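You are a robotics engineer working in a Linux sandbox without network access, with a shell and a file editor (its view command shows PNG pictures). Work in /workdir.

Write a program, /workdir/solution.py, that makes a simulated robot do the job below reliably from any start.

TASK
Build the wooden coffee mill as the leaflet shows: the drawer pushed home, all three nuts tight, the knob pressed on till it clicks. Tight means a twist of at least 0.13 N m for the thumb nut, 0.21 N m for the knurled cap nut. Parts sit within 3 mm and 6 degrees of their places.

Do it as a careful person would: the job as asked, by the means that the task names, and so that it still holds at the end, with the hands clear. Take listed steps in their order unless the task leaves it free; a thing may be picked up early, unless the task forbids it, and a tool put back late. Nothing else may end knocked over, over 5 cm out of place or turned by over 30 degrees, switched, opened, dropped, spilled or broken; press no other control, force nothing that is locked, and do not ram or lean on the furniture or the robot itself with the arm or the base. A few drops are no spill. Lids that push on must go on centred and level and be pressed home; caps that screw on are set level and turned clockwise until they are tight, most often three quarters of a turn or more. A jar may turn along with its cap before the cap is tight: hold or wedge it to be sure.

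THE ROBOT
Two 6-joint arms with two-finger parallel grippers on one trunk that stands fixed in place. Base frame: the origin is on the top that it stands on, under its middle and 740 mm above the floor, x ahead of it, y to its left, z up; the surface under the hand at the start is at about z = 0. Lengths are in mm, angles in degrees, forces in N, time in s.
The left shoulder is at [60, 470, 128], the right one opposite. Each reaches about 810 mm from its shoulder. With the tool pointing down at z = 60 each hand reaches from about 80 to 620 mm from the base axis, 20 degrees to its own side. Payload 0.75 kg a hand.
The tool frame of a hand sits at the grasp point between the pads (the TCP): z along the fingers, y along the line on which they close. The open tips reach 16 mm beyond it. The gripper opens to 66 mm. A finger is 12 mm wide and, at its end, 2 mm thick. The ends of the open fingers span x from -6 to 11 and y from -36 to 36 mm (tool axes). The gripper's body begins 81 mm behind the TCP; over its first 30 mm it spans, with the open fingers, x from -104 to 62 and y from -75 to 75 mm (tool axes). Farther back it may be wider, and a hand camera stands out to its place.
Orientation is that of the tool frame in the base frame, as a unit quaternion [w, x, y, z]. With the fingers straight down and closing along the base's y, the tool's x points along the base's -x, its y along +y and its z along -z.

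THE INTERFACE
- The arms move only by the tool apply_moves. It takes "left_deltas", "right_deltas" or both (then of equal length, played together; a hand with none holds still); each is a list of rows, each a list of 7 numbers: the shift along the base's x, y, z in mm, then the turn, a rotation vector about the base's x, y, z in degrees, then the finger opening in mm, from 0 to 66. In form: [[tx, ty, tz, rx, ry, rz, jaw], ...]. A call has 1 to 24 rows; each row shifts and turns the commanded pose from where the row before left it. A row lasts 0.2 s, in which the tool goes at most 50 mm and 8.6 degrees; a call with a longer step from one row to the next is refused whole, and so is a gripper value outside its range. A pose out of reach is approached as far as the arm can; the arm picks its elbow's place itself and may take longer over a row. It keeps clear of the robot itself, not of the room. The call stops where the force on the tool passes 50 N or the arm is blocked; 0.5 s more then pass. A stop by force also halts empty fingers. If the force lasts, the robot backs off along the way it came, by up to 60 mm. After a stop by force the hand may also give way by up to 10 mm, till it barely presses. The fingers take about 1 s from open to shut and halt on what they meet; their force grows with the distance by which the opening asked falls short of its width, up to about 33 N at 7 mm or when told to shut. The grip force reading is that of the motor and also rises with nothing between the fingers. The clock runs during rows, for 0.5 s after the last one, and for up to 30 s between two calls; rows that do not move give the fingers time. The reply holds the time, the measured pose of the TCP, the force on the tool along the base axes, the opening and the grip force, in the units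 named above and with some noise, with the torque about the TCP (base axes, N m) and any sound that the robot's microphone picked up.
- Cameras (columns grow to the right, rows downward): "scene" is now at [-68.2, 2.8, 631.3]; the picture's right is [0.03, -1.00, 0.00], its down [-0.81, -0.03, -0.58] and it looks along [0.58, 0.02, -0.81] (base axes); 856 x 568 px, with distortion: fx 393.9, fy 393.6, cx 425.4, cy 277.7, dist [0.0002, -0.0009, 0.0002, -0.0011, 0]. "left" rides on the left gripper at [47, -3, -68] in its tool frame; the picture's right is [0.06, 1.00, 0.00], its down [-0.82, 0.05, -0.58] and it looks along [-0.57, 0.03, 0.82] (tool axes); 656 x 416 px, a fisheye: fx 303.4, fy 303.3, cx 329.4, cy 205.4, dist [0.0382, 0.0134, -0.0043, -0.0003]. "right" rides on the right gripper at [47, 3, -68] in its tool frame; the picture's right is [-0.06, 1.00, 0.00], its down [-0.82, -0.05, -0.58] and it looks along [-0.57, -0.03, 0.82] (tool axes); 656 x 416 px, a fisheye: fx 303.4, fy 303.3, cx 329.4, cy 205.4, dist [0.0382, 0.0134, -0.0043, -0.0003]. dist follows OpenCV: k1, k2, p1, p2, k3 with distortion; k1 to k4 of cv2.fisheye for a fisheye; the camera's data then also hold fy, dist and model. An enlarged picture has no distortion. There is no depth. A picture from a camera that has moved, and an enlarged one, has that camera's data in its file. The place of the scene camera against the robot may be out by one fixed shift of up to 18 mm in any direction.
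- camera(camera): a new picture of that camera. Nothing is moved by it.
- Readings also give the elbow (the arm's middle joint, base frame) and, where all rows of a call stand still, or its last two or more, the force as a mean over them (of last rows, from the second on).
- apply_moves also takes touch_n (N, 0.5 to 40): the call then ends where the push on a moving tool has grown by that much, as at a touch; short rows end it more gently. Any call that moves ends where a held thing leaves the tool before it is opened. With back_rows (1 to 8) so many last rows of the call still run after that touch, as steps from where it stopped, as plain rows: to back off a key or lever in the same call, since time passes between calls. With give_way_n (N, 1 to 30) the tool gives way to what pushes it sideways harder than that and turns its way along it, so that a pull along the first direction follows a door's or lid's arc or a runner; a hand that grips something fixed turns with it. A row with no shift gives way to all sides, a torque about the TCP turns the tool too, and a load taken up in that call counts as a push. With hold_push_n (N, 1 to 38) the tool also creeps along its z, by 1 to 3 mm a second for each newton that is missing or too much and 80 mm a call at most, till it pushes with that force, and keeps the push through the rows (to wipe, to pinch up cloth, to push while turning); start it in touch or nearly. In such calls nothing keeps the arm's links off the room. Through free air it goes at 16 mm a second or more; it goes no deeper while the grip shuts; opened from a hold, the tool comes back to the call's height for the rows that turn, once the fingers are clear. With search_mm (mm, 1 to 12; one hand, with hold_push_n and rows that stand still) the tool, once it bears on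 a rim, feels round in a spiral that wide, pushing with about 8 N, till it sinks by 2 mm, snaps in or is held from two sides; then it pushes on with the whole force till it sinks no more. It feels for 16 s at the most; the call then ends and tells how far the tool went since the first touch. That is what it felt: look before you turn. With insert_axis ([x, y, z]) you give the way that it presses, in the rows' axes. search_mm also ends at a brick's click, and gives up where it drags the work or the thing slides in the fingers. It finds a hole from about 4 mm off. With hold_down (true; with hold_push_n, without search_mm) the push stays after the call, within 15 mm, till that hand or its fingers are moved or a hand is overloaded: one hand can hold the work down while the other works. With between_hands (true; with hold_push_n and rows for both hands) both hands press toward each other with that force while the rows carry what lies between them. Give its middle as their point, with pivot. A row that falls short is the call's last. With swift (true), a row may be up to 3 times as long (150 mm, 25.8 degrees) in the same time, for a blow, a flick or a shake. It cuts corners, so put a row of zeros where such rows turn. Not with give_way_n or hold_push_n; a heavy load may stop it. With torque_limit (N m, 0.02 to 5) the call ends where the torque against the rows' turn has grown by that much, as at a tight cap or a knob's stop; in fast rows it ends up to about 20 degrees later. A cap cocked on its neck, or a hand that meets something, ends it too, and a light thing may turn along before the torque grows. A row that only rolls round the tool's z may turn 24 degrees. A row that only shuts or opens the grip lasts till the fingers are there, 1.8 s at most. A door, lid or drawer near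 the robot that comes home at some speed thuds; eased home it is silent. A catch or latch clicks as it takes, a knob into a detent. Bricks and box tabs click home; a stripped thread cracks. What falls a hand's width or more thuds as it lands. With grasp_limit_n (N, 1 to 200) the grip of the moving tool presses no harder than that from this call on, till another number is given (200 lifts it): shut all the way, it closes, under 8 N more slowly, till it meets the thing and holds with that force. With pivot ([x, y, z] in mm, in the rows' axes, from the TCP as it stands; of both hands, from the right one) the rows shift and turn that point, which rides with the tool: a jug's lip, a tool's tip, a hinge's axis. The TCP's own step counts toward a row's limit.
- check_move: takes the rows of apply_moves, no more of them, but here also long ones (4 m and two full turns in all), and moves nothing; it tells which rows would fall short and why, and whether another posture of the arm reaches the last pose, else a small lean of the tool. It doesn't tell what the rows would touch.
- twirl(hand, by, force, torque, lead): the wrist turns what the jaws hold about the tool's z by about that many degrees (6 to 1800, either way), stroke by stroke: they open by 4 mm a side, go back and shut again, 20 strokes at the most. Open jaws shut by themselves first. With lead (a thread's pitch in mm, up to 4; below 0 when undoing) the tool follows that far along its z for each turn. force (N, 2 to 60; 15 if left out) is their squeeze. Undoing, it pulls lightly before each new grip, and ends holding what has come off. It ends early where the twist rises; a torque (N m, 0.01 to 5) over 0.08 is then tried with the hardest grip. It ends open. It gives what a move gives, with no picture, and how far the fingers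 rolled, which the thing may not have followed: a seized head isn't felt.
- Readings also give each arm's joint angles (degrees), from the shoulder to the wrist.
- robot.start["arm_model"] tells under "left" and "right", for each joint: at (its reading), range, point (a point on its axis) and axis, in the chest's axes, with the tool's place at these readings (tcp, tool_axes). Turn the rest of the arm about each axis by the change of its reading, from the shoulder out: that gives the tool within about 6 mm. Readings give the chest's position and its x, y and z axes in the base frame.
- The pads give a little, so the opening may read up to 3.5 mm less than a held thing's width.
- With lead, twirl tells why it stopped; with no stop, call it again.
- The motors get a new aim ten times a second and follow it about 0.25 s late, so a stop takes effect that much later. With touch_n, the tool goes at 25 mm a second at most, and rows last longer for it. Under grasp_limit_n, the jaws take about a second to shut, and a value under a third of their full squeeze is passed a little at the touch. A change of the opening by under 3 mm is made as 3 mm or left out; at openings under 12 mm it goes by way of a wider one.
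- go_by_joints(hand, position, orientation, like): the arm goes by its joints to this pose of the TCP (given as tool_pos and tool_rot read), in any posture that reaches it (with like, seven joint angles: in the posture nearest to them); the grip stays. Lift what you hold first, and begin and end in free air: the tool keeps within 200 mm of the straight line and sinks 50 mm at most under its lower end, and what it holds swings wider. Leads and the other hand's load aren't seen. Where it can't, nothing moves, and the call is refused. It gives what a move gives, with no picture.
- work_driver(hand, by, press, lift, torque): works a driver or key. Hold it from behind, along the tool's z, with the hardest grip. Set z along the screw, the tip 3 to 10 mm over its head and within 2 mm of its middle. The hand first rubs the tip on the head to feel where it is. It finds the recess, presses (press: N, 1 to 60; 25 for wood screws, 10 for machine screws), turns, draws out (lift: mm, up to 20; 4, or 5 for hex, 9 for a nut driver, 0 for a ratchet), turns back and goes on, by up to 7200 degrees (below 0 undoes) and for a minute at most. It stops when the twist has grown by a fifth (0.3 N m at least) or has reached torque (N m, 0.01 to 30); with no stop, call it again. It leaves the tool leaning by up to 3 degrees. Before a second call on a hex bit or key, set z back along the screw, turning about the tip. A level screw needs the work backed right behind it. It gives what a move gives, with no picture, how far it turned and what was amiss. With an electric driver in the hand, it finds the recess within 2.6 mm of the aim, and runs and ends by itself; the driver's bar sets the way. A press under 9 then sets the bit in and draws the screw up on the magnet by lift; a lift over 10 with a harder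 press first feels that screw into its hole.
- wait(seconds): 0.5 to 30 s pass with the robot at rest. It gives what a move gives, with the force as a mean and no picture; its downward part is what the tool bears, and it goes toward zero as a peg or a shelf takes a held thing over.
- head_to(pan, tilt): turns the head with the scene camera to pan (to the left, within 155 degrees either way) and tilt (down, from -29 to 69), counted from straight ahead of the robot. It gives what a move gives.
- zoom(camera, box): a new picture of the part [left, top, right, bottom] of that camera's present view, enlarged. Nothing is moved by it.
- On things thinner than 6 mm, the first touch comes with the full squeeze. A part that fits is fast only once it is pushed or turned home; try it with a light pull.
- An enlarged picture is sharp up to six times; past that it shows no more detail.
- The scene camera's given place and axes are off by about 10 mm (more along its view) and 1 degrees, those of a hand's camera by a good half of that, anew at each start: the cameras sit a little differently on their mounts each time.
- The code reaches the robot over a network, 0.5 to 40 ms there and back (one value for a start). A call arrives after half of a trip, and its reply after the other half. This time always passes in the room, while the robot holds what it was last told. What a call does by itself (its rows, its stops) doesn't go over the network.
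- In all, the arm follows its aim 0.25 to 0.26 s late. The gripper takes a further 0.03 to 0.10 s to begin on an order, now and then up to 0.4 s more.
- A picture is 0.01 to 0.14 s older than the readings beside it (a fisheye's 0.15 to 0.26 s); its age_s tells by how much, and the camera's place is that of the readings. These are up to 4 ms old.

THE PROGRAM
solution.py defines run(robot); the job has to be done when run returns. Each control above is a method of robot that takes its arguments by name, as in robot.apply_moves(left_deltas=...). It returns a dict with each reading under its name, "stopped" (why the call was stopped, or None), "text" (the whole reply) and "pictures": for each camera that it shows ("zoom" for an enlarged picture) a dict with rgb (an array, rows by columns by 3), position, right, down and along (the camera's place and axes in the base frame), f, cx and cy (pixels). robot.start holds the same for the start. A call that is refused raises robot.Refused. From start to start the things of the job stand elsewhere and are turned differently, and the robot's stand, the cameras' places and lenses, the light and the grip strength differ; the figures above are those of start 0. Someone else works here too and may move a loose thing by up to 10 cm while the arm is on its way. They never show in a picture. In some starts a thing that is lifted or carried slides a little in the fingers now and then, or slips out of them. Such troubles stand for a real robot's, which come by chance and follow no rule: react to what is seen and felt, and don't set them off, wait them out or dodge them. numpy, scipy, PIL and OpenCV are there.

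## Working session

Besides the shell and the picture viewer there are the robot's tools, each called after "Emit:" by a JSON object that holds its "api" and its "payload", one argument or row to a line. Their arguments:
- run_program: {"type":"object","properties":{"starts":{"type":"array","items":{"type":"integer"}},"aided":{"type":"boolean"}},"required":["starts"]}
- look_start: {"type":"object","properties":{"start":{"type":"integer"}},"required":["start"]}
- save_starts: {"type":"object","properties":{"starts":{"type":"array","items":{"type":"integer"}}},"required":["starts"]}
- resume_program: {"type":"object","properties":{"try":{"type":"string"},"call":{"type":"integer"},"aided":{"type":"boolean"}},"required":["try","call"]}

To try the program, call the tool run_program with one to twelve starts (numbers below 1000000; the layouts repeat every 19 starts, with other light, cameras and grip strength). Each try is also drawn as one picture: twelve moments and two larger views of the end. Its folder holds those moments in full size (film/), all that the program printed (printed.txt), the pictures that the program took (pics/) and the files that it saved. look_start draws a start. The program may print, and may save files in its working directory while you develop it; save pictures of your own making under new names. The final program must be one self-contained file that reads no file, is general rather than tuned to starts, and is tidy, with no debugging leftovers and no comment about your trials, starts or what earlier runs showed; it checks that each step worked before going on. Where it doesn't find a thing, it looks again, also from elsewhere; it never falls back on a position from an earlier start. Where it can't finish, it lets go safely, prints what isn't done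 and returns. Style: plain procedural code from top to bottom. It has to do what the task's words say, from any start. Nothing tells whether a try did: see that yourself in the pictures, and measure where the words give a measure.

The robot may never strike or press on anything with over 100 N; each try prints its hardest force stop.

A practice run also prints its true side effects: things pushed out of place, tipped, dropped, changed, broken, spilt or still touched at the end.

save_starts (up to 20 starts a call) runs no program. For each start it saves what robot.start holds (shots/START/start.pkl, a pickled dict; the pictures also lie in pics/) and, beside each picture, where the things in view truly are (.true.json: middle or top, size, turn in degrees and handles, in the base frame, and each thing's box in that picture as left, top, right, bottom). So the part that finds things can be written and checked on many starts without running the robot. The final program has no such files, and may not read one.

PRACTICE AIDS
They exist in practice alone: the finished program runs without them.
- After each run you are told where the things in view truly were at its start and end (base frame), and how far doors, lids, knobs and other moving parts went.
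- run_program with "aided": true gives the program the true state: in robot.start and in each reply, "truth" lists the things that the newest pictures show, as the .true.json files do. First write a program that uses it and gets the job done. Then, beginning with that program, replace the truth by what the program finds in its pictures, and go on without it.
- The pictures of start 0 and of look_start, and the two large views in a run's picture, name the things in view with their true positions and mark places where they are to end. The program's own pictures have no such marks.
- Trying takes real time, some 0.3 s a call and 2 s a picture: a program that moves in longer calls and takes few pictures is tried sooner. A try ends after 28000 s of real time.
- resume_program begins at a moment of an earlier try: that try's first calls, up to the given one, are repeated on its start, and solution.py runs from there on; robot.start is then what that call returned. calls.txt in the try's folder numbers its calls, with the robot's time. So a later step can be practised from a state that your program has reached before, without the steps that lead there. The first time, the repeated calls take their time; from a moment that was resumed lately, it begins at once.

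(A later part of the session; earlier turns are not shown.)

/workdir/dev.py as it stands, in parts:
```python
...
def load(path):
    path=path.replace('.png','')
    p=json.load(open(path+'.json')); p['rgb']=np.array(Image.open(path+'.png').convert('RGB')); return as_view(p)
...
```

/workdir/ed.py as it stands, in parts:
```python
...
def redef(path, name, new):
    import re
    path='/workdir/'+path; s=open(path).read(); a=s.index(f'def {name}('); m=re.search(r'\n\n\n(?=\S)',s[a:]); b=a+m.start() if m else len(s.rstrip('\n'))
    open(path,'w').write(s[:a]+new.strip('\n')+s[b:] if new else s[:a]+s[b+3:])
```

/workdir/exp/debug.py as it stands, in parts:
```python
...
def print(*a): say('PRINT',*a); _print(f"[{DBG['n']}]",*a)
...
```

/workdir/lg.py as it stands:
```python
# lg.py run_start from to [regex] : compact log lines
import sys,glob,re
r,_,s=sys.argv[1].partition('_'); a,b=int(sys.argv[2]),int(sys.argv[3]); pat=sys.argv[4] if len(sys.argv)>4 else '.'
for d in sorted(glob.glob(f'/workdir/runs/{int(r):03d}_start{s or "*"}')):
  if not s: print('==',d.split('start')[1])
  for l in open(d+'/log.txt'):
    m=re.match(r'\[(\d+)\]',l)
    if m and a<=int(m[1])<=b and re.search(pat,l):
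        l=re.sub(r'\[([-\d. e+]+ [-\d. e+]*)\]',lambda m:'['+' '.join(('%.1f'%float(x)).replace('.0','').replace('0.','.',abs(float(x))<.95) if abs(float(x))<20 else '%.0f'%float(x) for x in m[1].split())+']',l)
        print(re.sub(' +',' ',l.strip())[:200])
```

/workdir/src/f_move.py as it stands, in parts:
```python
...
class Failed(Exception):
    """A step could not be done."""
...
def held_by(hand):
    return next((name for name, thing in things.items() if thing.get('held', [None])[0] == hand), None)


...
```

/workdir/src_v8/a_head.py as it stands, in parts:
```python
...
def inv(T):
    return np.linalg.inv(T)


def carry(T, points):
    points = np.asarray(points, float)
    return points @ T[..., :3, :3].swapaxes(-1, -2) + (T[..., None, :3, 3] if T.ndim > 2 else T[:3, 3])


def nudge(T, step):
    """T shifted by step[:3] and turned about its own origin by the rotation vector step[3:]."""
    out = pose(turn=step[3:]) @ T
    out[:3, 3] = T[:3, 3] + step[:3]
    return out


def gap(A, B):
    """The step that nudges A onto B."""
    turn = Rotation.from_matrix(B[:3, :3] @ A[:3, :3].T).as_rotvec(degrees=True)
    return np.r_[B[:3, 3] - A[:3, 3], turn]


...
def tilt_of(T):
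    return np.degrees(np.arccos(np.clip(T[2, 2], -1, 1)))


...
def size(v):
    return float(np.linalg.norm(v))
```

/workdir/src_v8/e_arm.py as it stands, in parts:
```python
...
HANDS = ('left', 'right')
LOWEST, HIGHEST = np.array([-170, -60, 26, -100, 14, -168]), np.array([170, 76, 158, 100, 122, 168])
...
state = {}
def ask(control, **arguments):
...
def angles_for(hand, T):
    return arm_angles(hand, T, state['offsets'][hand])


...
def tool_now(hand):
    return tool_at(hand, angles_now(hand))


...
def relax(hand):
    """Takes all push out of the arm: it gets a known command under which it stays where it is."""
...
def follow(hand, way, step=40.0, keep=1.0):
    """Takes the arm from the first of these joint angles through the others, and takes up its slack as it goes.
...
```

```bash
cd /workdir && python3 lg.py 32_ 0 2000 'PRINT|slide|slid|aside|relay' | cut -c1-150; cat an23.py sim.py
```

```text
== 1
[62] PRINT survey off: ['leaflet 8'] case [.1 .4 -.2] 207 s
[62] aside bridge 4.28221346970269 ['right']
[82] aside wheel 0.7208863842553996 ['right']
[102] slide [195 -30] -55.24484690196397 from [301 -37] -100.24484690196397 2.5846592490382148 ['right']
[122] slid [-.9 1.2 -.6 -.2 0 -.5] pitch 15.0
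[124] PRINT Trying again, as the drawer is not where it was.
[192] PRINT Trying again, as the drawer does not go into its opening.
[269] PRINT Trying again, as the drawer does not go into its opening.
[346] PRINT Trying again, as the drawer does not go into its opening.
[413] PRINT Trying again, as the drawer is not home.
[437] PRINT Stopped: the drawer is not home. Not done: drawer, shaft, ring, hopper, bridge, thumb nut 1, thumb nut 2, collar, wheel, crank, cap nut, k
[439] PRINT real time 1016 {'head_to': (5, 6), 'zoom': (93, 137), 'apply_moves': (267, 495), 'camera': (47, 61), 'go_by_joints': (27, 25)} began 10:38
== 11
[73] PRINT survey off: ['leaflet 12', 'hopper 7', 'ring 6', 'shaft 9'] case [-0 2.6 .3] 303 s
[73] aside knob 3.3540069946489455 ['left']
[94] slide [180 45] -134.64582809395375 from [219 49] -119.64582809395377 0.6119416562499986 ['left']
[111] slid [2.3 1.7 -.7 .3 .2 .4] pitch 15.0
[111] relay drawer inf 6.244806295622476 right [[-1 -0 0 60]
[118] PRINT Trying again, as the fingers do not get round the drawer.
[125] relay drawer inf 8.670424057768562 right [[-1 -0 0 60]
[340] PRINT Trying again, as the ring does not go on.
[344] PRINT Trying again, as the ring slipped from the fingers.
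[454] PRINT Trying again, as the ring does not go on.
[458] PRINT Trying again, as the ring slipped from the fingers.
[581] PRINT Trying again, as the ring does not go on.
[702] PRINT Stopped: the ring does not go on. Not done: ring, hopper, bridge, thumb nut 1, thumb nut 2, collar, wheel, crank, cap nut, knob
[714] PRINT real time 1554 {'camera': (53, 62), 'head_to': (6, 7), 'go_by_joints': (42, 47), 'zoom': (111, 152), 'apply_moves': (502, 960)} began 10:3
== 12
[74] PRINT survey off: ['leaflet 8'] case [-1.6 -.1 -.4] 325 s
[74] slide [195 45] -25.4135969460805 from [253 41] -100.4135969460805 1.8447954255963954 ['left']
[94] slid [1.1 .2 -.5 .3 .2 -6.2] pitch 15.0
[94] relay drawer inf 5.033643384938168 right [[1 .3 0 285]
[311] PRINT Trying again, as the ring does not go on.
[434] PRINT Trying again, as the ring does not go on.
[556] PRINT Trying again, as the ring does not go on.
[680] PRINT Trying again, as the ring does not go on.
[800] PRINT Trying again, as the ring does not go on.
[922] PRINT Stopped: the ring does not go on. Not done: ring, hopper, bridge, thumb nut 1, thumb nut 2, collar, wheel, crank, cap nut, knob
[934] PRINT real time 1861 {'go_by_joints': (55, 58), 'head_to': (4, 4), 'apply_moves': (683, 1195), 'camera': (66, 77), 'zoom': (126, 177)} began 10:
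== 13
[91] PRINT survey off: ['leaflet 10', 'cap nut 6'] case [-4.2 .8 -.4] 357 s
[91] aside wheel 1.1469320719712108 ['right']
[110] slide [300 -135] -113.37644758047722 from [347 -135] -98.37644758047722 0.5872033470947371 ['right']
[130] slid [6.2 -2.5 -1.2 -.4 -.2 .1] pitch 15.0
[130] slide [306 -138] -113.25917550280944 from [306 -138] -113.25917550280944 0.5964836467441903 ['right']
[145] slid [.1 .2 -1.3 -.3 -.2 -.1] pitch 15.0
[145] slide [306 -137] -113.32966763218906 from [306 -137] -113.32966763218906 0.594266222983961 ['right']
[159] slid [-.5 -.2 -1 -.3 -.1 .1] pitch 15.0
[215] PRINT Trying again, as the drawer does not go into its opening.
[236] slide [306 -137] -113.33329979931659 from [306 -137] -113.33329979931659 0.5944314118730032 ['right']
[251] slid [-0 -.3 -1.4 -.4 -.2 -0] pitch 15.0
[251] slide [306 -138] -113.36845649358337 from [306 -138] -113.36845649358337 0.5967200597460133 ['right']
[266] slid [.1 .3 -1.2 -.3 -.2 0] pitch 15.0
[266] slide [306 -137] -113.34600808672272 from [306 -137] -113.34600808672272 0.5954311946836207 ['right']
[280] slid [-.1 0 -1.1 -.3 -.1 -0] pitch 15.0
[484] PRINT Trying again, as the ring does not go on.
[607] PRINT Trying again, as the ring does not go on.
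[722] PRINT Trying again, as the ring does not go on.
[844] PRINT Trying again, as the ring does not go on.
[962] PRINT Trying again, as the ring does not go on.
[1085] PRINT Stopped: the ring does not go on. Not done: ring, hopper, bridge, thumb nut 1, thumb nut 2, collar, wheel, crank, cap nut, knob
[1097] PRINT real time 2174 {'apply_moves': (782, 1380), 'zoom': (146, 203), 'go_by_joints': (65, 69), 'camera': (92, 115), 'head_to': (12, 24)} began
== 14
[70] PRINT survey off: ['leaflet 15', 'drawer 7', 'hopper 7', 'crank 6', 'wheel 7', 'collar 8', 'thumb nut 1 7', 'thumb nut 2 7', 'shaft 7', 'block 7'
[70] aside wheel 1.4143432596825223 ['right']
[90] slide [210 60] -0.5330367666399098 from [209 63] -75.53303676663991 0.6209742297846423 ['left']
[110] slid [7.9 -3.4 -.9 .2 .5 -30] pitch 15.0
[110] slide [218 57] -0.9042247219470738 from [218 57] -30.904224721947074 0.6432682215829022 ['left']
[126] slid [1.9 -1.2 -2.2 -0 -.3 -12.2] pitch 15.0
[126] slide [210 60] 1.8409803013743373 from [220 55] -13.159019698625663 0.6301128858105589 ['left']
[141] slid [4.1 .6 -1.2 .3 -0 -5.3] pitch 15.0
[146] PRINT Trying again, as the drawer is not where it was.
[157] slide [214 60] -3.5101299924144023 from [214 60] -3.510129992414402 1.1397551208920649 ['left']
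[173] slid [.1 .2 -1.4 .2 -.1 -.1] pitch 15.0
[173] slide [214 60] -3.6630492940158335 from [214 60] -3.6630492940158335 1.1434976390486526 ['left']
[187] slid [-.5 .5 -1 .3 0 .1] pitch 15.0
[187] slide [214 61] -3.6010201492803433 from [214 61] -3.6010201492803433 1.1380966752834296 ['left']
[201] slid [.1 -.6 -1 .1 0 -0] pitch 15.0
[208] PRINT Trying again, as the right arm does not get through.
[214] slide [214 60] -3.7785764679670923 from [214 60] -3.7785764679670923 2.649354764077911 ['left']
[229] slid [-.1 .4 -1.3 .3 -0 .1] pitch 15.000000000000028
[229] slide [214 61] -3.641567452077156 from [214 61] -3.641567452077156 2.635729495821609 ['left']
[242] slid [-.7 .5 -1 .3 .1 0] pitch 15.000000000000028
[242] slide [213 61] -3.639422580466151 from [213 61] -3.639422580466151 2.6390643140398296 ['left']
[256] slid [.2 0 -1.1 .3 0 -0] pitch 15.000000000000028
[261] PRINT Trying again, as the right arm does not get through.
[267] slide [214 61] -3.819999659356278 from [214 61] -3.819999659356278 3.1544151688649054 ['right']
[282] slid [.1 -.7 -1.1 .2 -0 .1] pitch 15.000000000000028
[282] slide [214 60] -3.7600677331097945 from [214 60] -3.7600677331097954 3.054939287683781 ['right']
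[299] slid [-.2 .4 -.7 .3 .1 .2] pitch 15.000000000000028
[304] PRINT Trying again, as the right arm does not get through.
[310] slide [214 60] -3.7394256654461113 from [214 60] -3.7394256654461113 3.6335262835202013 ['left']
[326] slid [-.2 1.1 -1.2 .2 -0 -.3] pitch 15.000000000000028
[326] slide [213 61] -4.029310932763066 from [213 61] -4.029310932763066 3.665584974533855 ['left']
[340] slid [.2 -.3 -1.2 .2 -0 .1] pitch 15.000000000000028
[340] slide [214 61] -3.952074443898804 from [214 61] -3.9520744438988036 3.657548532586256 ['left']
[354] slid [-.1 -.4 -1.2 .2 -0 -.1] pitch 15.000000000000028
[361] PRINT Trying again, as the right arm does not get through.
[367] slide [213 61] -4.018187893018782 from [213 61] -4.018187893018782 4.642688435900255 ['left']
[383] slid [-.7 .1 -.4 .3 .1 .2] pitch 15.000000000000028
[390] PRINT Stopped: the right arm does not get through. Not done: drawer, shaft, ring, hopper, bridge, thumb nut 1, thumb nut 2, collar, wheel, crank
[391] PRINT real time 1149 {'camera': (41, 53), 'head_to': (5, 6), 'apply_moves': (250, 535), 'go_by_joints': (30, 23), 'zoom': (65, 103)} began 10:38
== 3
[69] PRINT survey off: ['leaflet 11'] case [-2.3 -.4 .3] 278 s
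[69] aside crank 0.9231863445942803 ['right']
[89] slide [225 60] 0.34340679623863934 from [256 25] -89.65659320376136 2.1262179137136226 ['left']
[102] PRINT Trying again, as the case slipped from the fingers.
[109] slide [225 45] 4.3339354640527725 from [261 37] 94.33393546405277 2.1528453078970795 ['right']
[132] slid [1.4 .2 -.6 .2 -.2 .1] pitch 15.0
[193] PRINT Trying again, as the drawer is not home.
[219] PRINT Trying again, as the drawer is not home.
[495] PRINT Trying again, as the thumb nut 1 is not on its thread.
[649] PRINT Trying again, as the case is not where it was.
[704] PRINT Trying again, as the case is not where it was.
[815] relay crank 11.63962000402955 8.466885437638902 right [[.8 .6 0 60]
[874] relay cap nut inf 2.383216325748475 left [[.8 .5 0 105]
[1085] PRINT real time 3150 {'zoom': (178, 209), 'go_by_joints': (54, 101), 'camera': (119, 130), 'apply_moves': (730, 2260), 'head_to': (4, 5)} began
== 4
[73] PRINT survey off: ['drawer 6'] case [2.4 -1 .2] 298 s
[73] aside knob 0.3277491180125749 ['right']
[92] slide [210 -45] -63.773810130495924 from [285 97] -108.77381013049592 3.1312476481478093 ['left']
[120] slid [22 35 -.7 -.3 .1 -11.1] pitch 15.0
[120] slide [195 -45] -59.8504130005282 from [232 -10] -74.85041300052819 2.019454173486363 ['right']
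[136] slid [1.2 .7 -.7 -0 0 -1.4] pitch 15.0
[340] PRINT Trying again, as the ring does not go on.
[461] PRINT Trying again, as the ring does not go on.
[582] PRINT Trying again, as the ring does not go on.
[715] PRINT Trying again, as the ring does not go on.
[742] PRINT Trying again, as the ring slipped from the fingers.
[866] PRINT Stopped: the ring does not go on. Not done: ring, hopper, bridge, thumb nut 1, thumb nut 2, collar, wheel, crank, cap nut, knob
[877] PRINT real time 1703 {'zoom': (119, 168), 'go_by_joints': (53, 50), 'apply_moves': (641, 1098), 'head_to': (4, 5), 'camera': (60, 74)} began 10:
== 5
[74] PRINT survey off: ['leaflet 10'] case [-3 .8 -.1] 316 s
[74] slide [210 45] -2.1467769847776452 from [250 23] -92.14677698477765 2.1325380111779335 ['left']
[88] PRINT Trying again, as the case slipped from the fingers.
[94] slide [165 30] -150.12726779362694 from [234 5.9] -150.12726779362694 0.7471226042450649 ['left']
[111] slid [-.4 .8 -.5 .2 .2 .4] pitch 15.0
[111] relay drawer inf inf 0 0
[111] PRINT Trying again, as no grip brings the drawer into the mill.
[113] relay drawer inf inf 0 0
[113] PRINT Trying again, as no grip brings the drawer into the mill.
[115] relay drawer inf inf 0 0
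[115] PRINT Trying again, as no grip brings the drawer into the mill.
[117] relay drawer inf inf 0 0
[117] PRINT Trying again, as no grip brings the drawer into the mill.
[119] relay drawer inf inf 0 0
[119] PRINT Stopped: no grip brings the drawer into the mill. Not done: drawer, shaft, ring, hopper, bridge, thumb nut 1, thumb nut 2, collar, wheel, 
[120] PRINT real time 581 {'go_by_joints': (6, 6), 'camera': (14, 23), 'head_to': (4, 5), 'zoom': (42, 71), 'apply_moves': (54, 159)} began 10:39:03
== 6
[83] PRINT survey off: ['case 7', 'leaflet 14', 'drawer 9', 'hopper 7', 'crank 7', 'wheel 8', 'collar 7', 'thumb nut 2 6', 'knob 8', 'shaft 8', 'block
[83] slide [240 60] -9.628554654592122 from [303 77] -99.62855465459212 0.8373856289363819 ['left']
[103] slid [3.4 -.3 -.7 .5 -.1 -10.6] pitch 15.0
[103] relay drawer inf inf 0 0
[103] PRINT Trying again, as no grip brings the drawer into the mill.
[105] relay drawer inf inf 0 0
[105] PRINT Trying again, as no grip brings the drawer into the mill.
[107] relay drawer inf inf 0 0
[107] PRINT Trying again, as no grip brings the drawer into the mill.
[109] relay drawer inf inf 0 0
[109] PRINT Trying again, as no grip brings the drawer into the mill.
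[111] relay drawer inf inf 0 0
[111] PRINT Trying again, as no grip brings the drawer into the mill.
[113] relay drawer inf inf 0 0
[113] PRINT Stopped: no grip brings the drawer into the mill. Not done: drawer, shaft, ring, hopper, bridge, thumb nut 1, thumb nut 2, collar, wheel, 
[114] PRINT real time 591 {'zoom': (47, 87), 'go_by_joints': (3, 2), 'head_to': (4, 5), 'camera': (14, 26), 'apply_moves': (46, 141)} began 10:39:08
== 7
[63] PRINT survey off: ['leaflet 9'] case [-4.3 .1 -.6] 237 s
[63] slide [255 -60] -68.61322611886642 from [346 -44] -98.61322611886642 2.4923499988246256 ['right']
[81] slid [-1 1.5 -1.4 -.4 -.1 -.4] pitch 15.0
[81] slide [254 -59] -68.97326030465676 from [254 -59] -68.97326030465675 0.6342811639444109 ['right']
[97] slid [.3 .1 -1.8 -.4 -.1 0] pitch 15.0
[97] slide [254 -58] -68.93272144050219 from [254 -58] -68.93272144050219 0.632241492350208 ['right']
[112] slid [-.3 .2 -1.5 -.4 -.1 -.1] pitch 15.0
[122] PRINT Trying again, as the drawer slipped from the fingers.
[131] slide [254 -58] -68.88830023308327 from [254 -58] -68.88830023308327 0.6303731960130372 ['right']
[145] slid [-0 -.4 -1.4 -.3 -.1 -.1] pitch 15.0
[145] slide [254 -58] -68.97879104298363 from [254 -58] -68.97879104298363 0.6310359348421033 ['right']
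[159] slid [.1 .1 -1.4 -.4 -.1 -0] pitch 15.0
[159] slide [254 -58] -68.98430277110181 from [254 -58] -68.98430277110181 0.6372156549969532 ['right']
[174] slid [-.3 -.6 -1.7 -.5 -.1 .1] pitch 15.0
[279] PRINT Trying again, as the ring slipped from the fingers.
[289] relay ring 9.102837299717729 6.20998993861613 left [[.6 .8 0 285]
[524] relay thumb nut 2 inf 3.934273371206921 left [[.7 .7 0 105]
[1010] PRINT real time 2870 {'go_by_joints': (46, 84), 'apply_moves': (687, 2035), 'camera': (106, 125), 'head_to': (6, 7), 'zoom': (165, 200)} began 
== 8
[145] PRINT survey off: ['leaflet 20'] case [-2.1 .4 .8] 653 s
[145] aside knob 2.2923487567110774 ['left']
[166] slide [90 165] 78.8323623970074 from [7.9 131] 93.8323623970074 1.68234415152265 ['left']
[189] slid [.8 1.3 -1 .3 -0 12.1] pitch 15.000000000000028
[189] slide [91 166] 90.89991687202607 from [91 166] 90.89991687202608 0.5960478105031848 ['left']
[203] slid [-.1 .1 -1.3 .3 -.1 .1] pitch 15.0
[203] slide [91 166] 91.00193445692821 from [91 166] 91.00193445692821 0.5992806909191056 ['left']
[217] slid [-.3 .2 -1.1 .3 .1 -.2] pitch 15.0
[278] PRINT Trying again, as the shaft is not where it was.
[424] PRINT Trying again, as the ring does not go on.
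[542] PRINT Trying again, as the ring does not go on.
[666] PRINT Trying again, as the ring does not go on.
[790] PRINT Trying again, as the ring does not go on.
[908] PRINT Trying again, as the ring does not go on.
[1026] PRINT Stopped: the ring does not go on. Not done: ring, hopper, bridge, thumb nut 1, thumb nut 2, collar, wheel, crank, cap nut, knob
[1039] PRINT real time 2213 {'camera': (79, 97), 'apply_moves': (727, 1306), 'go_by_joints': (58, 60), 'zoom': (166, 266), 'head_to': (9, 15)} began 1
== 9
[77] PRINT survey off: ['leaflet 8', 'hopper 6', 'thumb nut 1 7', 'ring 6'] case [-2.4 4 .2] 315 s
[77] aside crank 1.0125686350443208 ['left']
[98] aside knob 0.5507450977123546 ['right']
[118] slide [180 -30] 81.23624793046707 from [390 55] 171.23624793046707 2.6995182735127363 ['left']
[139] PRINT Trying again, as the case slipped from the fingers.
[151] slide [150 -30] 88.5256076542865 from [289 -97] 88.5256076542865 0.6001683136305369 ['right']
[173] slid [-.3 -1.1 -1.9 -.3 -.3 -.1] pitch 15.0
[173] slide [150 -31] 88.38394821207133 from [150 -31] 88.38394821207133 0.8820473307572281 ['right']
[187] slid [-.1 .2 -1.8 -.2 -.2 .2] pitch 15.0
[187] slide [150 -31] 88.61050535484273 from [150 -31] 88.61050535484274 0.87211647984265 ['right']
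[201] slid [.2 .1 -1.6 -.2 -.2 -.1] pitch 15.0
[201] relay drawer inf 6.82538423062679 right [[-.6 .8 0 285]
[327] PRINT Trying again, as the ring slipped from the fingers.
[343] relay ring inf inf 0 0
[343] PRINT Trying again, as no grip brings the ring into the mill.
[349] relay ring inf inf 0 0
[349] PRINT Trying again, as no grip brings the ring into the mill.
[355] relay ring inf inf 0 0
[355] PRINT Trying again, as no grip brings the ring into the mill.
[361] relay ring inf inf 0 0
[361] PRINT Trying again, as no grip brings the ring into the mill.
[367] relay ring inf inf 0 0
[367] PRINT Stopped: no grip brings the ring into the mill. Not done: ring, hopper, bridge, thumb nut 1, thumb nut 2, collar, wheel, crank, cap nut, k
[368] PRINT real time 987 {'apply_moves': (227, 455), 'go_by_joints': (18, 16), 'head_to': (5, 5), 'zoom': (88, 135), 'camera': (30, 40)} began 10:39:
exec(open('sim.py').read())
import io
SAID=[]
def say(*a): SAID.append(a)
class Stop(Exception): pass
def travel(*a): raise Stop
def setup2(s):
    S=setup(s); state.update(tried={},done=[])
    for h in HANDS:
        state['mount'][h]=inv(arm_pose(h,angles_now(h)))@as_view(S['pictures'][h])['at']
    for n in SEATS:
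        if n not in things: things[n]=dict(kind=n.rstrip(' 12'))
    learn_table()
def sim_place(out):
    for goal,bl in work_places():
        state['work place']=goal
        for n in bl:
            p=plan_relay(n,lambda at:0); out.append(f'aside {n} {p[0]:.1f}')
            if p[0]<np.inf: note_place(n,at=p[-1])
        g=gap(place_of('case'),goal)
        if size(g)<1: return
        c=best_grip('case',place_of('case'),goal[None],[0*Z,25*Z]); out.append(f'slide {g[[0,1,5]].round()} {c[0]:.1f}')
        if c[0]<np.inf: note_place('case',at=goal); return
if __name__=='__main__':
  for s in map(int,sys.argv[1:]):
    setup2(1007+s); t=time.time(); out=[]
    for n in SEATS:
        if n in('drawer','shaft'): sim_place(out)
        hand=nearer_hand(seat_of(n)[:3,3]); o=''
        if not missing([n]):
            p=plan_for(n,place_of(n))
            if p[0]<np.inf: hand=p[1]
            if p[0]>6: o=f'{n} {p[0]:.1f}'
            if p[0]>8:
                r=plan_relay(n,lambda at:plan_for(n,at)[0]); o+=f' R{r[0]:.1f}'
        note_place(n,seat=in_case(seat_of(n)))
        if 'nut' in n:
            try: bar_crank(other(hand)) if 'cap' in n else hold_case(other(hand),n)
            except Stop: a=SAID[-1]; o+=f' H{a[1]:.1f}'
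            except Failed: o+=' HOLD-FAILS'
        if o: out.append(o)
    print(s,'%.0fs'%(time.time()-t),from_shoulders(place_of('case')[:3,3]).round(),'|'.join(out),flush=True)
exec(open('/workdir/dev.py').read())
import copy
_d=open('/workdir/exp/debug.py').read()
exec(_d[_d.index('TRUE='):_d.index('def begin')])
def setup(s):
    S=pickle.load(open(f'/workdir/shots/{s}/start.pkl','rb')); things.clear(); state.clear(); state['reading']=S; learn_arms(S)
    T=json.load(open(f'/workdir/shots/{s}/pics/000_scene.true.json'))['things']
    for h in HANDS:
        for t in json.load(open(f'/workdir/shots/{s}/pics/000_{h}.true.json'))['things']:
            if not any(u['centre']==t['centre'] for u in T): T.append(t)
    things.update(from_truth(T)); return S
```

```bash
cd /workdir && cat > t.py <<'E'
exec(open('dev.py').read())
for d in sorted(glob.glob('runs/03[12]_*')):
  L=pickle.load(open(d+'/log.pkl','rb')); print(d); picks={}
  for v in L['views']:
    for k,T,s,T0 in v['fits']:
      for n,t in v['things'].items():
        if 'held' in t and t['kind']==k and n!='case':
          first='share' not in t; picks[k]=picks.get(k,0)+first
          g=gap(inv(v['tool'])@T0,inv(v['tool'])@T)
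          if size(g[:3])>(3.0 if first else 1.2): print('  ',v['n'],n,'first' if first else '',round(s,2),g.round(1),'z',round(v['tool'][2,3]))
  C=[c for c in L['calls'] if 'left_tool_pos' in c[3]]
  for i,(n,c,k,r) in enumerate(C):
    if r['stopped'] and 'left the tool' in r['stopped']:
      h='left' if 'left_deltas' in k else 'right'; p=C[i-1][3]
      print('  SLIP',n,r['stopped'][:60],p[h+'_finger_gap'],p[h+'_grip_force'],r[h+'_finger_gap'],r[h+'_grip_force'],'z',r[h+'_tool_pos'][2])
  print('  ',picks)
E
python3 t.py | cut -c1-190
```

```text
runs/031_start0
   327 bridge  0.36 [-0.6 -0.   1.8  0.8 -1.4  0. ] z 223
   619 wheel first 0.28 [10.   0.7  5.5  0.5 30.2  0.4] z 47
   621 wheel  0.28 [ 1.5  0.1  4.4 -0.8  0.6 -1.4] z 232
   832 knob  0.39 [18.4  0.1 -2.6 -0.1 30.   0.1] z 255
   {'drawer': 1, 'shaft': 1, 'ring': 1, 'hopper': 1, 'bridge': 1, 'thumb nut': 4, 'collar': 1, 'wheel': 2, 'crank': 1, 'cap nut': 1, 'knob': 2}
runs/031_start14
   83 wheel first 0.24 [ 9.5  0.3  4.8  0.5 30.2  0.6] z 46
   {'wheel': 2}
runs/031_start2
   {'drawer': 2, 'shaft': 1, 'ring': 3, 'hopper': 1, 'bridge': 1, 'thumb nut': 2, 'collar': 1, 'wheel': 1, 'crank': 1, 'cap nut': 2, 'knob': 1}
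runs/031_start4
   125 drawer first 0.31 [ 9.1 -2.1 -2.3  0.8 30.4  0.8] z 52
   128 drawer  0.4 [ 1.5  1.6 -4.3 -0.7  1.4 -0.5] z 61
   {'knob': 1, 'drawer': 2, 'shaft': 1, 'ring': 2, 'hopper': 1, 'bridge': 1, 'thumb nut': 1}
runs/032_start1
   93 wheel first 0.26 [ 8.9 -0.5  5.5  0.2 30.6  0.2] z 44
   267 drawer  0.42 [-0.2  0.1  1.6  0.2 -3.1  0.4] z 40
   {'bridge': 1, 'wheel': 2, 'drawer': 4}
runs/032_start11
   232 shaft  0.33 [ 1.6  0.2 -0.6 -0.3  1.2 -0.4] z 170
   261 ring  0.39 [14.3 -0.   5.   0.  30.2 -1.6] z 136
   284 ring  0.39 [ 0.3 -0.1 -2.4  0.3  0.2  0. ] z 121
   345 ring  0.1 [ 2.9  0.2  1.6  0.1 -1.1 -0. ] z 50
   346 ring  0.13 [11.5  2.3  1.9 -2.6  6.4  0.6] z 50
   459 ring  0.09 [-3.1 -3.7 -3.  -0.6 -0.3 -0.1] z 198
   460 ring  0.18 [ -9.5 -13.2  14.5   6.4   0.7  -1.3] z 198
   611 ring  0.47 [ 0.3 -0.   1.3 -0.  -0.7 -0.2] z 227
  SLIP 343 stopped in row 15 (left hand): the held thing left the tool; 44.0 28.9 0.0 24.3 z 42.6
  SLIP 457 stopped in row 7 (left hand): the held thing left the tool;  44.0 32.4 0.0 24.4 z 190.5
   {'knob': 1, 'drawer': 2, 'shaft': 1, 'ring': 4}
runs/032_start12
   106 drawer first 0.44 [ 1.3 -0.2 -3.7  0.1  0.7  0.7] z 53
   494 ring  0.43 [ 1.1 -0.   2.7  0.  -0.  -0.1] z 126
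   {'drawer': 2, 'shaft': 1, 'ring': 6}
runs/032_start13
   102 wheel first 0.29 [ 9.8  0.4  6.3 -0.4 30.  -0.2] z 47
   169 drawer first 0.25 [-0.6 -1.3 -2.9  0.3 -0.9  0.2] z 52
   170 drawer first 0.4 [ 13.   -0.  -10.3   0.1  29.9   0. ] z 52
   179 drawer  0.26 [ 9.8 -0.  -5.3  0.  30.  -0.1] z 40
   387 ring  0.33 [ 1.  -0.1  1.9  0.5  2.2  1.2] z 230
   693 ring  0.34 [-0.2  0.  -1.4 -0.  -0.3  0.3] z 121
   781 ring  0.28 [ 0.  -0.  -1.5  0.5  0.3  0.7] z 121
   902 ring  0.27 [ 0.3 -0.1 -2.1  0.1  0.2 -0.1] z 124
   {'wheel': 2, 'drawer': 3, 'shaft': 1, 'ring': 6}
runs/032_start14
   81 wheel first 0.25 [ 9.8  0.6  5.   0.3 30.1  0.8] z 47
   {'wheel': 2}
runs/032_start3
   380 bridge  0.44 [-0.7  0.   1.1  0.1 -0.6 -0. ] z 219
   1015 knob  0.38 [17.9 -0.1 -2.1  0.1 30.  -0.1] z 256
  SLIP 101 stopped in row 8 (left hand): the held thing left the tool;  51.3 31.1 0.0 25.8 z 105.4
   {'crank': 3, 'drawer': 1, 'shaft': 1, 'ring': 1, 'hopper': 1, 'bridge': 1, 'thumb nut': 2, 'collar': 1, 'wheel': 1, 'cap nut': 2, 'knob': 1}
runs/032_start4
   148 drawer first 0.49 [ 8.3  0.6 -2.4  0.5 30.   0.5] z 51
   490 ring  0.37 [ 0.9  0.   2.  -0.1  2.   0. ] z 227
   496 ring  0.38 [ 3.7  0.   6.8 -0.1  6.6  0.3] z 135
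   612 ring  0.37 [ 0.8 -0.   3.2  0.2 -0.4  0.7] z 227
   743 ring first 0.08 [ 2.7 -2.   4.6 -0.2 -0.8  0.1] z 57
   744 ring first 0.45 [20.9 -1.8 33.8  0.4 30.1  0. ] z 57
  SLIP 741 stopped in row 5 (left hand): the held thing left the tool;  44.1 32.8 0.0 23.7 z 47.7
   {'knob': 1, 'drawer': 2, 'shaft': 1, 'ring': 7}
runs/032_start5
  SLIP 87 stopped in row 16 (left hand): the held thing left the tool; 52.7 33.4 7.8 32.5 z 100.4
   {}
runs/032_start6
   {}
runs/032_start7
   123 drawer first 0.08 [ 4.5 -0.6  0.4  0.1  0.4 -0.2] z 58
   124 drawer first 0.13 [  8.   10.6 -14.5  -0.2  45.9  -0.5] z 58
   280 ring first 0.08 [ 3.7 -1.1  3.8  0.2 -0.1 -0.1] z 55
   281 ring first 0.04 [30.3 -8.7 -0.6 -1.  62.7 -0. ] z 55
   394 bridge  0.31 [ 0.8 -0.   1.5 -2.2 -0.1 -4.3] z 225
   767 cap nut first 0.2 [-0.7 -0.6 11.7  3.7  3.6 -1. ] z 46
   897 knob  0.15 [ 1.9 -0.   3.6  0.1  0.8  0.2] z 247
   899 knob  0.52 [16.8  0.1 31.9 -0.8 54.9  0.4] z 247
  SLIP 121 stopped in row 5 (right hand): the held thing left the tool; 55.1 32.9 0.0 23.7 z 46.2
  SLIP 278 stopped in row 5 (left hand): the held thing left the tool;  45.2 32.9 0.0 25.5 z 46.8
   {'drawer': 3, 'shaft': 1, 'ring': 4, 'hopper': 1, 'bridge': 1, 'thumb nut': 3, 'collar': 1, 'wheel': 1, 'crank': 1, 'cap nut': 2, 'knob': 1}
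runs/032_start8
   484 ring  0.47 [-0.   0.  -1.7 -0.2  0.  -0.5] z 121
   601 ring  0.44 [ 0.3  0.1 -1.6 -0.5  0.7  0.1] z 121
   730 ring  0.61 [ 0.7  0.2 -1.6 -0.7 -0.5 -0.2] z 118
   967 ring  0.47 [ 0.1  0.  -1.5 -0.1 -0.  -0.2] z 121
   {'knob': 1, 'drawer': 1, 'shaft': 1, 'ring': 6}
runs/032_start9
   328 ring  0.04 [-4.7 -1.4 -1.2 -1.7 -0.6  0.4] z 252
   329 ring  0.11 [-6.2 -6.2 -3.  -3.1 -3.8  0.7] z 252
  SLIP 138 stopped in row 5 (left hand): the held thing left the tool;  42.2 27.3 0.0 22.9 z 108.8
  SLIP 326 stopped in row 9 (left hand): the held thing left the tool;  43.8 32.8 0.0 19.4 z 252.1
   {'crank': 1, 'knob': 1, 'drawer': 2, 'shaft': 1, 'ring': 1}
```

```bash
cd /workdir && cat > t.py <<'E'
exec(open('dev.py').read())
for d in sorted(glob.glob('runs/03[12]_*')):
  L=pickle.load(open(d+'/log.pkl','rb')); out=[]
  for v in L['views']:
    for k,T,s,T0 in v['fits']:
      t=v['things'].get('ring',{})
      if 'held' in t and k=='ring' and s>.2:
          G=inv(T)@v['tool']; c=carry(G,[(7.65,0,16.25),(-2.23,0,15.8)])
          out.append(('\n   ' if 'share' not in t else '')+f"{v['n']}:p{180-tilt_of(G):.0f} z{c[:,2].min():.1f} x{inv(G)[0,3]-inv(G)[0,2]*-14:.0f} g{v['gap']}")
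  print(d,' | '.join(out)[:900])
E
python3 t.py | cut -c1-330
```

```text
runs/031_start0 
   244:p15 z8.5 x2 g43.9 | 246:p15 z8.5 x2 g43.9 | 253:p15 z8.4 x2 g43.9 | 261:p15 z8.3 x2 g43.9
runs/031_start14 
runs/031_start2 
   257:p15 z8.6 x3 g45.1 | 260:p15 z8.7 x3 g45.1 | 267:p15 z8.7 x3 g45.1 | 275:p15 z8.7 x3 g45.1 | 279:p15 z8.7 x3 g45.1 | 286:p15 z8.7 x3 g45.1 | 293:p15 z8.6 x3 g45.1 | 297:p15 z8.7 x3 g45.1 | 304:p15 z8.7 x3 g45.1 | 317:p16 z8.6 x3 g45.1 | 
   361:p15 z9.2 x3 g45.1 | 364:p15 z9.3 x3 g45.1 | 371:p15 z9.2 x3 g45.1 | 379:p15 z9.2 x3 g45.1 | 383:p15 z9.3 x3 g45.1 | 390:p15 z9.2 x3 g45.1 | 397:p15 z9.2 x3 g45.1 | 401:p15 z9.3 x3 g45.1 | 408:p15 z9.2 x3 g45.1 | 415:p15 z9.2 x3 g45.1 | 
   442:p15 z9.6 x3 g44.0 | 445:p15 z9.6 x3 g44.0 | 451:p15 z9.6 x3 g44.0 | 462:p15 z9.5 x3 g44.0
runs/031_start4 
   214:p15 z8.6 x3 g44.8 | 217:p15 z8.6 x3 g44.8 | 224:p15 z8.6 x3 g44.8 | 233:p17 z8.3 x3 g44.5 | 237:p17 z8.4 x3 g44.5 | 244:p17 z8.4 x3 g44.5 | 256:p18 z8.2 x3 g44.5 | 261:p18 z8.2 x3 g44.5 | 268:p18 z8.2 x3 g44.5 | 276:p18 z8.2 x3 g44.5 | 
   322:p15 z7.8 x1 g44.1 | 324:p15 z7.9 x1 g44.1 | 331:p15 z7.9 x1 g44.1 | 338:p15 z7.9 x1 g44.1
runs/032_start1 
runs/032_start11 
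   250:p15 z9.5 x4 g45.1 | 252:p15 z9.5 x4 g45.1 | 259:p15 z9.8 x4 g44.8 | 261:p15 z9.8 x4 g44.8 | 284:p15 z7.6 x4 g44.0 | 287:p15 z7.7 x4 g44.0 | 311:p16 z7.4 x4 g44.0 | 314:p16 z7.4 x4 g44.0 | 338:p16 z7.2 x4 g44.0 | 
   363:p15 z8.0 x1 g44.0 | 367:p15 z8.0 x1 g44.0 | 374:p15 z7.9 x2 g44.0 | 398:p15 z7.7 x2 g44.0 | 401:p15 z7.8 x1 g44.0 | 425:p15 z7.6 x1 g44.0 | 428:p15 z7.6 x1 g44.0 | 452:p13 z7.6 x1 g44.0 | 
   487:p15 z7.9 x0 g43.7 | 490:p15 z7.9 x0 g43.7 | 497:p15 z7.9 x0 g43.7 | 522:p15 z7.4 x0 g43.7 | 525:p15 z7.4 x0 g43.7 | 550:p15 z7.1 x0 g43.7 | 553:p15 z7.1 x0 g43.7 | 579:p15 z6.8 x0 g43.7 | 
   607:p15 z7.6 x3 g44.2 | 611:p14 z9.0 x4 g44.0 | 618:p14 z8.9 x4 g44.0 | 642:p15 z8.4 x4 g44.0 | 645:p15 z8.5 x4 g44.0 | 671:p16 z7.9 x4 g44.0 | 674:p16 z7.9 x4 g44.0 | 700:p16 z7.6 x4 g44.0
runs/032_start12 
   219:p15 z7.8 x1 g45.2 | 222:p15 z7.8 x1 g45.2 | 229:p15 z7.8 x1 g45.2 | 253:p15 z7.7 x1 g45.2 | 256:p15 z7.7 x1 g45.2 | 282:p15 z7.7 x1 g45.2 | 285:p15 z7.7 x1 g45.2 | 309:p15 z7.6 x1 g44.9 | 
   336:p15 z8.0 x3 g44.9 | 339:p15 z8.3 x3 g44.2 | 346:p15 z8.3 x3 g44.2 | 372:p15 z8.2 x3 g44.2 | 375:p15 z8.2 x3 g44.2 | 401:p15 z8.2 x3 g44.2 | 404:p15 z8.2 x3 g44.2 | 432:p16 z8.2 x3 g44.2 | 
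   459:p15 z8.7 x3 g45.2 | 462:p15 z9.0 x3 g44.9 | 469:p15 z9.2 x3 g44.2 | 494:p15 z12.1 x4 g43.9 | 497:p15 z12.1 x4 g43.9 | 522:p15 z12.1 x4 g43.9 | 525:p15 z12.1 x4 g43.9 | 554:p15 z12.0 x4 g43.9 | 
   581:p15 z8.0 x2 g45.2 | 584:p15 z8.5 x3 g45.2 | 591:p15 z8.5 x3 g45.2 | 616:p15 z8.5 x3 g45.2 | 619:p15 z8.5 x3 g45.2 | 648:p15 z8.5 x3 g45.2 | 651:p15 z8.5 x3 g45.2 | 678:p15 z8.5 x3 g45.2 | 
   706:p15 z8.4 x3 g44.2 | 708:p15 z8.4 x3 g44.2 | 715:p15 z8.4 x3 g44.2 | 740:p15 z8.4 x3 g44.2 | 743:p15 z8.
runs/032_start13 
   385:p15 z7.7 x1 g43.9 | 387:p17 z9.7 x2 g43.9 | 394:p17 z9.6 x2 g43.9 | 424:p18 z9.4 x2 g43.9 | 427:p18 z9.4 x2 g43.9 | 452:p18 z9.3 x2 g43.9 | 455:p18 z9.3 x2 g43.9 | 482:p19 z9.2 x2 g43.9 | 
   510:p15 z9.0 x3 g43.9 | 512:p15 z9.0 x3 g43.9 | 519:p16 z8.9 x3 g43.9 | 543:p16 z8.6 x3 g43.9 | 546:p16 z8.6 x3 g43.9 | 573:p17 z8.3 x3 g43.9 | 577:p17 z8.3 x3 g43.9 | 605:p17 z8.1 x3 g43.9 | 
   631:p15 z9.3 x3 g45.2 | 634:p15 z9.3 x3 g45.2 | 641:p15 z9.3 x3 g45.2 | 665:p15 z8.6 x3 g45.2 | 668:p15 z8.6 x3 g45.2 | 693:p14 z7.2 x3 g45.1 | 696:p14 z7.2 x3 g45.1 | 720:p14 z6.7 x3 g45.0 | 
   747:p15 z8.8 x3 g44.7 | 749:p15 z8.8 x3 g44.7 | 756:p15 z8.8 x3 g44.7 | 781:p16 z7.3 x3 g43.9 | 784:p16 z7.3 x3 g43.9 | 809:p16 z7.0 x3 g43.9 | 812:p16 z7.0 x3 g43.9 | 842:p16 z6.6 x3 g43.9 | 
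   868:p15 z10.4 x5 g45.2 | 870:p15 z10.9 x6 g44.9 | 877:p16 z10.8 x6 g44.9 | 902:p16 z8.8 x6 g43.9 | 906:p16 z8.9 
runs/032_start14 
runs/032_start3 
   295:p15 z9.3 x4 g43.9 | 298:p15 z9.4 x4 g43.9 | 305:p15 z9.3 x4 g43.9 | 316:p15 z9.3 x4 g43.9
runs/032_start4 
   239:p15 z8.7 x3 g44.8 | 242:p15 z8.7 x3 g44.8 | 249:p15 z8.7 x3 g44.8 | 274:p15 z8.6 x3 g44.8 | 277:p15 z8.6 x2 g44.8 | 305:p16 z8.5 x3 g44.5 | 308:p16 z8.6 x2 g44.5 | 338:p15 z8.5 x3 g44.5 | 
   367:p15 z8.8 x3 g45.2 | 369:p15 z8.9 x3 g45.2 | 376:p15 z8.8 x3 g45.2 | 400:p16 z8.7 x3 g45.2 | 404:p16 z8.7 x3 g45.2 | 430:p16 z8.6 x3 g45.2 | 434:p16 z8.6 x3 g45.2 | 459:p16 z8.5 x3 g45.2 | 
   488:p15 z5.9 x0 g44.1 | 490:p17 z7.9 x1 g43.7 | 496:p23 z15.0 x3 g43.7 | 524:p23 z14.9 x3 g43.7 | 527:p23 z15.0 x3 g43.7 | 552:p23 z14.8 x3 g43.7 | 555:p23 z14.9 x3 g43.7 | 580:p22 z14.9 x3 g43.7 | 
   610:p15 z7.9 x3 g44.1 | 612:p15 z11.2 x4 g44.1 | 619:p15 z11.1 x4 g44.1 | 646:p15 z11.0 x4 g44.1 | 649:p15 z11.1 x4 g44.1 | 680:p15 z11.0 x4 g44.1 | 683:p15 z11.1 x4 g44.1 | 713:p15 z11.0 x4 g44.1 | 
   744:p15 z38.6 x9 g0.0 | 
   770:p15 z5.5 x2 g44.1 | 772:p15 z5.6 x2 g44.1 | 779:p15 z5.5 x2 g44.1 |
runs/032_start5 
runs/032_start6 
runs/032_start7 
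   299:p0 z9.6 x1 g43.9 | 
   318:p30 z8.4 x3 g45.2 | 322:p30 z8.4 x3 g45.2 | 328:p30 z8.4 x3 g45.2 | 335:p31 z8.3 x3 g45.2
runs/032_start8 
   329:p15 z8.2 x2 g44.3 | 331:p15 z8.1 x2 g44.3 | 338:p15 z8.1 x2 g44.3 | 364:p15 z7.7 x3 g44.0 | 367:p15 z7.7 x3 g44.0 | 393:p16 z7.2 x2 g44.0 | 396:p16 z7.3 x2 g44.0 | 422:p16 z6.8 x2 g44.0 | 
   449:p15 z8.6 x3 g45.4 | 452:p15 z8.6 x3 g45.4 | 459:p15 z8.6 x3 g45.4 | 484:p15 z7.0 x3 g45.1 | 487:p15 z7.0 x3 g45.1 | 512:p16 z6.7 x3 g45.1 | 515:p16 z6.7 x3 g45.1 | 540:p16 z6.5 x4 g45.1 | 
   568:p15 z8.3 x2 g45.1 | 570:p15 z8.3 x2 g45.1 | 577:p15 z8.3 x2 g45.1 | 601:p16 z6.7 x3 g45.1 | 604:p16 z6.8 x3 g45.1 | 633:p16 z6.4 x3 g45.1 | 636:p16 z6.4 x3 g45.1 | 664:p16 z6.5 x3 g45.1 | 
   691:p15 z8.9 x2 g45.4 | 693:p15 z8.9 x2 g45.4 | 700:p15 z8.8 x2 g45.4 | 730:p15 z7.1 x2 g45.4 | 734:p15 z7.1 x3 g45.4 | 758:p16 z7.0 x3 g45.4 | 762:p15 z6.9 x3 g45.4 | 788:p17 z6.7 x3 g45.4 | 
   815:p15 z8.2 x3 g44.3 | 818:p15 z8.2 x3 g44.3 | 825:p15 z8.2 x3 g44.3 | 849:p16 z7.7 x3 g44.0 | 852:p16 z7.7 x3 
runs/032_start9 
   325:p15 z8.0 x1 g43.8
```

```bash
cd /workdir && cp -r src src_v9
cat > fix7.py <<'E'
from ed import *
# stops reset both hands
redef('src/e_arm.py','play','''
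def play(hand, rows, **options):
    """Plays rows of any number. A stop takes the push out of both arms."""
    for first in range(0, len(rows), 24):
        deltas = [[*map(float, row), float(state['jaw'][hand])] for row in rows[first:first + 24]]
        reply = ask('apply_moves', **{hand + '_deltas': deltas}, **options)
        for row in rows[first:first + 24]:
            state['command'][hand] = nudge(state['command'][hand], row)
        if reply['stopped'] or 'out of reach' in reply['text']:
            for either in HANDS:
                relax(either)
            if 'left the tool' in reply['text'] and held_by(hand):
                raise Failed(f'the {held_by(hand)} slipped from the fingers')
            break
    return reply
''')
redef('src/f_move.py','glide','''
def glide(hand, T, step=15.0):
    """Moves the tool to this pose on a straight line, by so many mm a row."""
    start = tool_now(hand)
    move = gap(start, T)
    count = int(max(size(move[:3]) / step, size(move[3:]) / 5)) + 1
    way = angles_for(hand, np.array([nudge(start, move * k / count) for k in range(count + 1)]))
    way[:, 5] = np.clip(np.unwrap(way[:, 5], period=360), LOWEST[5] - 5, HIGHEST[5] + 5)
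    return follow(hand, way)
''')
E
python3 fix7.py; python3 lg.py 32_14 141 150 | cut -c1-220; python3 lg.py 32_14 201 209 | cut -c1-260; python3 lg.py 32_11 111 119 | cut -c1-200; python3 -c "
import pickle;S=pickle.load(open('shots/1007/start.pkl','rb'));print(S['arm_model']['left']['range'])"
```

```text
[141] fit mix share 0.26 moved [1.6 0 -1.2 .3 -.1 -3.8] 8.2s
[141] fit mix share 0.26 moved [1.7 -0 -1.2 .3 -.1 -3.9] 10.5s
[141] slid [4.1 .6 -1.2 .3 -0 -5.3] pitch 15.0
[141] ===== drawer 4.362261603346127 right pitch 30.0
[142] move left 14 cmd [125 351 2.4] got [129 345 9.8] at [321 472 230] F [6.9 0 2.3] gap 65.9
[143] move right 18 cmd [-315 316 -159] got [-307 321 -150] at [15 -149 80] F [-1 2.7 4.4] gap 65.9
[144] fit drawer share 0.27 moved [-22 8.1 .5 -.2 .1 0] 0.4s
[145] move right 4 cmd [-3.7 2.4 -32] got [-4.6 2.4 -32] at [10.3 -147 47] F [-1.6 1.8 4.8] gap 65.9
[146] fit drawer share 0.01 moved [2.4 .1 1 -0 0 2.6] 0.4s
[146] PRINT Trying again, as the drawer is not where it was.
[146] CHECKPOINT failed resume at 145 271.7
[147] move right 8 cmd [-28 9.3 57] got [-26 4.7 47] at [-15.4 -142 94] F [.6 -.9 -6.3] gap 65.9
[148] move right 20 cmd [348 -327 134] got [337 -326 135] at [321 -468 229] F [7.2 -.1 5.4] gap 65.9
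[149] move left 14 cmd [-123 -356 -4.6] got [-126 -347 -8.8] at [195 126 222] F [-3.8 6.6 -2.3] gap 65.9
[150] fit mix share 0.27 moved [-0 -.6 -1.6 .1 -.1 -0] 2.6s
[150] fit mix share 0.27 moved [-0 -.6 -1.6 .1 -.1 -0] 4.2s
[201] fit mix share 0.27 moved [.1 -1.6 -1.1 .1 0 .2] 1.8s
[201] fit mix share 0.27 moved [.1 -1.6 -1 .1 0 .2] 1.7s
[201] slid [.1 -.6 -1 .1 0 -0] pitch 15.0
[201] ===== drawer 4.747856046366874 right pitch 30.0
[202] move left 14 cmd [124 349 2.5] got [128 342 7.7] at [321 470 230] F [7.3 -.7 2.8] gap 65.9
[203] TEXT right hand out of reach, approached as far as the arm can: row 17 (row 17: the arm would meet the robot's body; short by 12.0 mm and 1.0 degrees)
[204] move right 21 cmd [-394 353 -161] got [-294 362 -107] at [26 -107 120] F [-.1 3 -.4] gap 65.9
[205] TEXT right hand out of reach, approached as far as the arm can: row 2 (row 2: the arm would meet the robot's body; short by 32.0 mm and 2.0 degrees)
[206] move right 6 cmd [-90 -10.1 -48] got [-.1 0 -0] at [26 -107 120] F [-1.3 2.8 -.5] gap 65.9
[207] TEXT right hand out of reach, approached as far as the arm can: row 2 (row 2: the arm would meet the robot's body; short by 31.0 mm and 2.0 degrees)
[208] move right 6 cmd [-90 -10.1 -48] got [-.1 .1 -0] at [26 -107 120] F [.2 1.9 -.5] gap 65.9
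[208] PRINT Trying again, as the right arm does not get through.
[208] CHECKPOINT failed resume at 208 409.9
[209] move right 19 cmd [305 -363 112] got [297 -364 110] at [322 -471 230] F [7.7 -.4 5.4] gap 65.9
[111] fit mix share 0.33 moved [.3 1.7 -.7 .3 .2 .7] 3.3s
[111] fit mix share 0.33 moved [.3 1.7 -.7 .3 .2 .7] 3.2s
[111] slid [2.3 1.7 -.7 .3 .2 .4] pitch 15.0
[111] relay drawer inf 6.244806295622476 right [[-1 -0 0 60]
[112] move left 15 cmd [158 360 2.5] got [153 356 8.8] at [320 468 230] F [8.5 -.4 2.1] gap 66.1
[113] move right 23 cmd [-266 336 -145] got [-281 331 -146] at [38 -139 84] F [.3 -8.4 -.7] gap 66.1
[114] fit drawer share 0.52 moved [.1 .1 .8 -.5 -.5 0] 0.6s
[115] move right 4 cmd [.9 7.5 -34] got [.7 13.8 -31] at [39 -126 53] F [.6 .9 6.3] gap 66.1
[116] fit drawer share 0.52 moved [-.4 .1 -.4 -.2 -.2 .1] 0.7s
[117] move right 5 cmd [-1 -6.4 -11.9] got [.2 -.1 -.1] at [39 -126 52] F [2.2 4.1 33] gap 66.1
[118] PRINT Trying again, as the fingers do not get round the drawer.
[118] CHECKPOINT failed resume at 118 211.2
[119] move right 8 cmd [-.7 0 58] got [.1 -.5 53] at [39 -126 106] F [.8 -.1 -7.2] gap 66.1
[[-175.0, 175.0], [-104.0, 70.0], [0.0, 0.0], [2.0, 178.0], [-175.0, 175.0], [-105.0, 126.0], [-175.0, 175.0]]
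```

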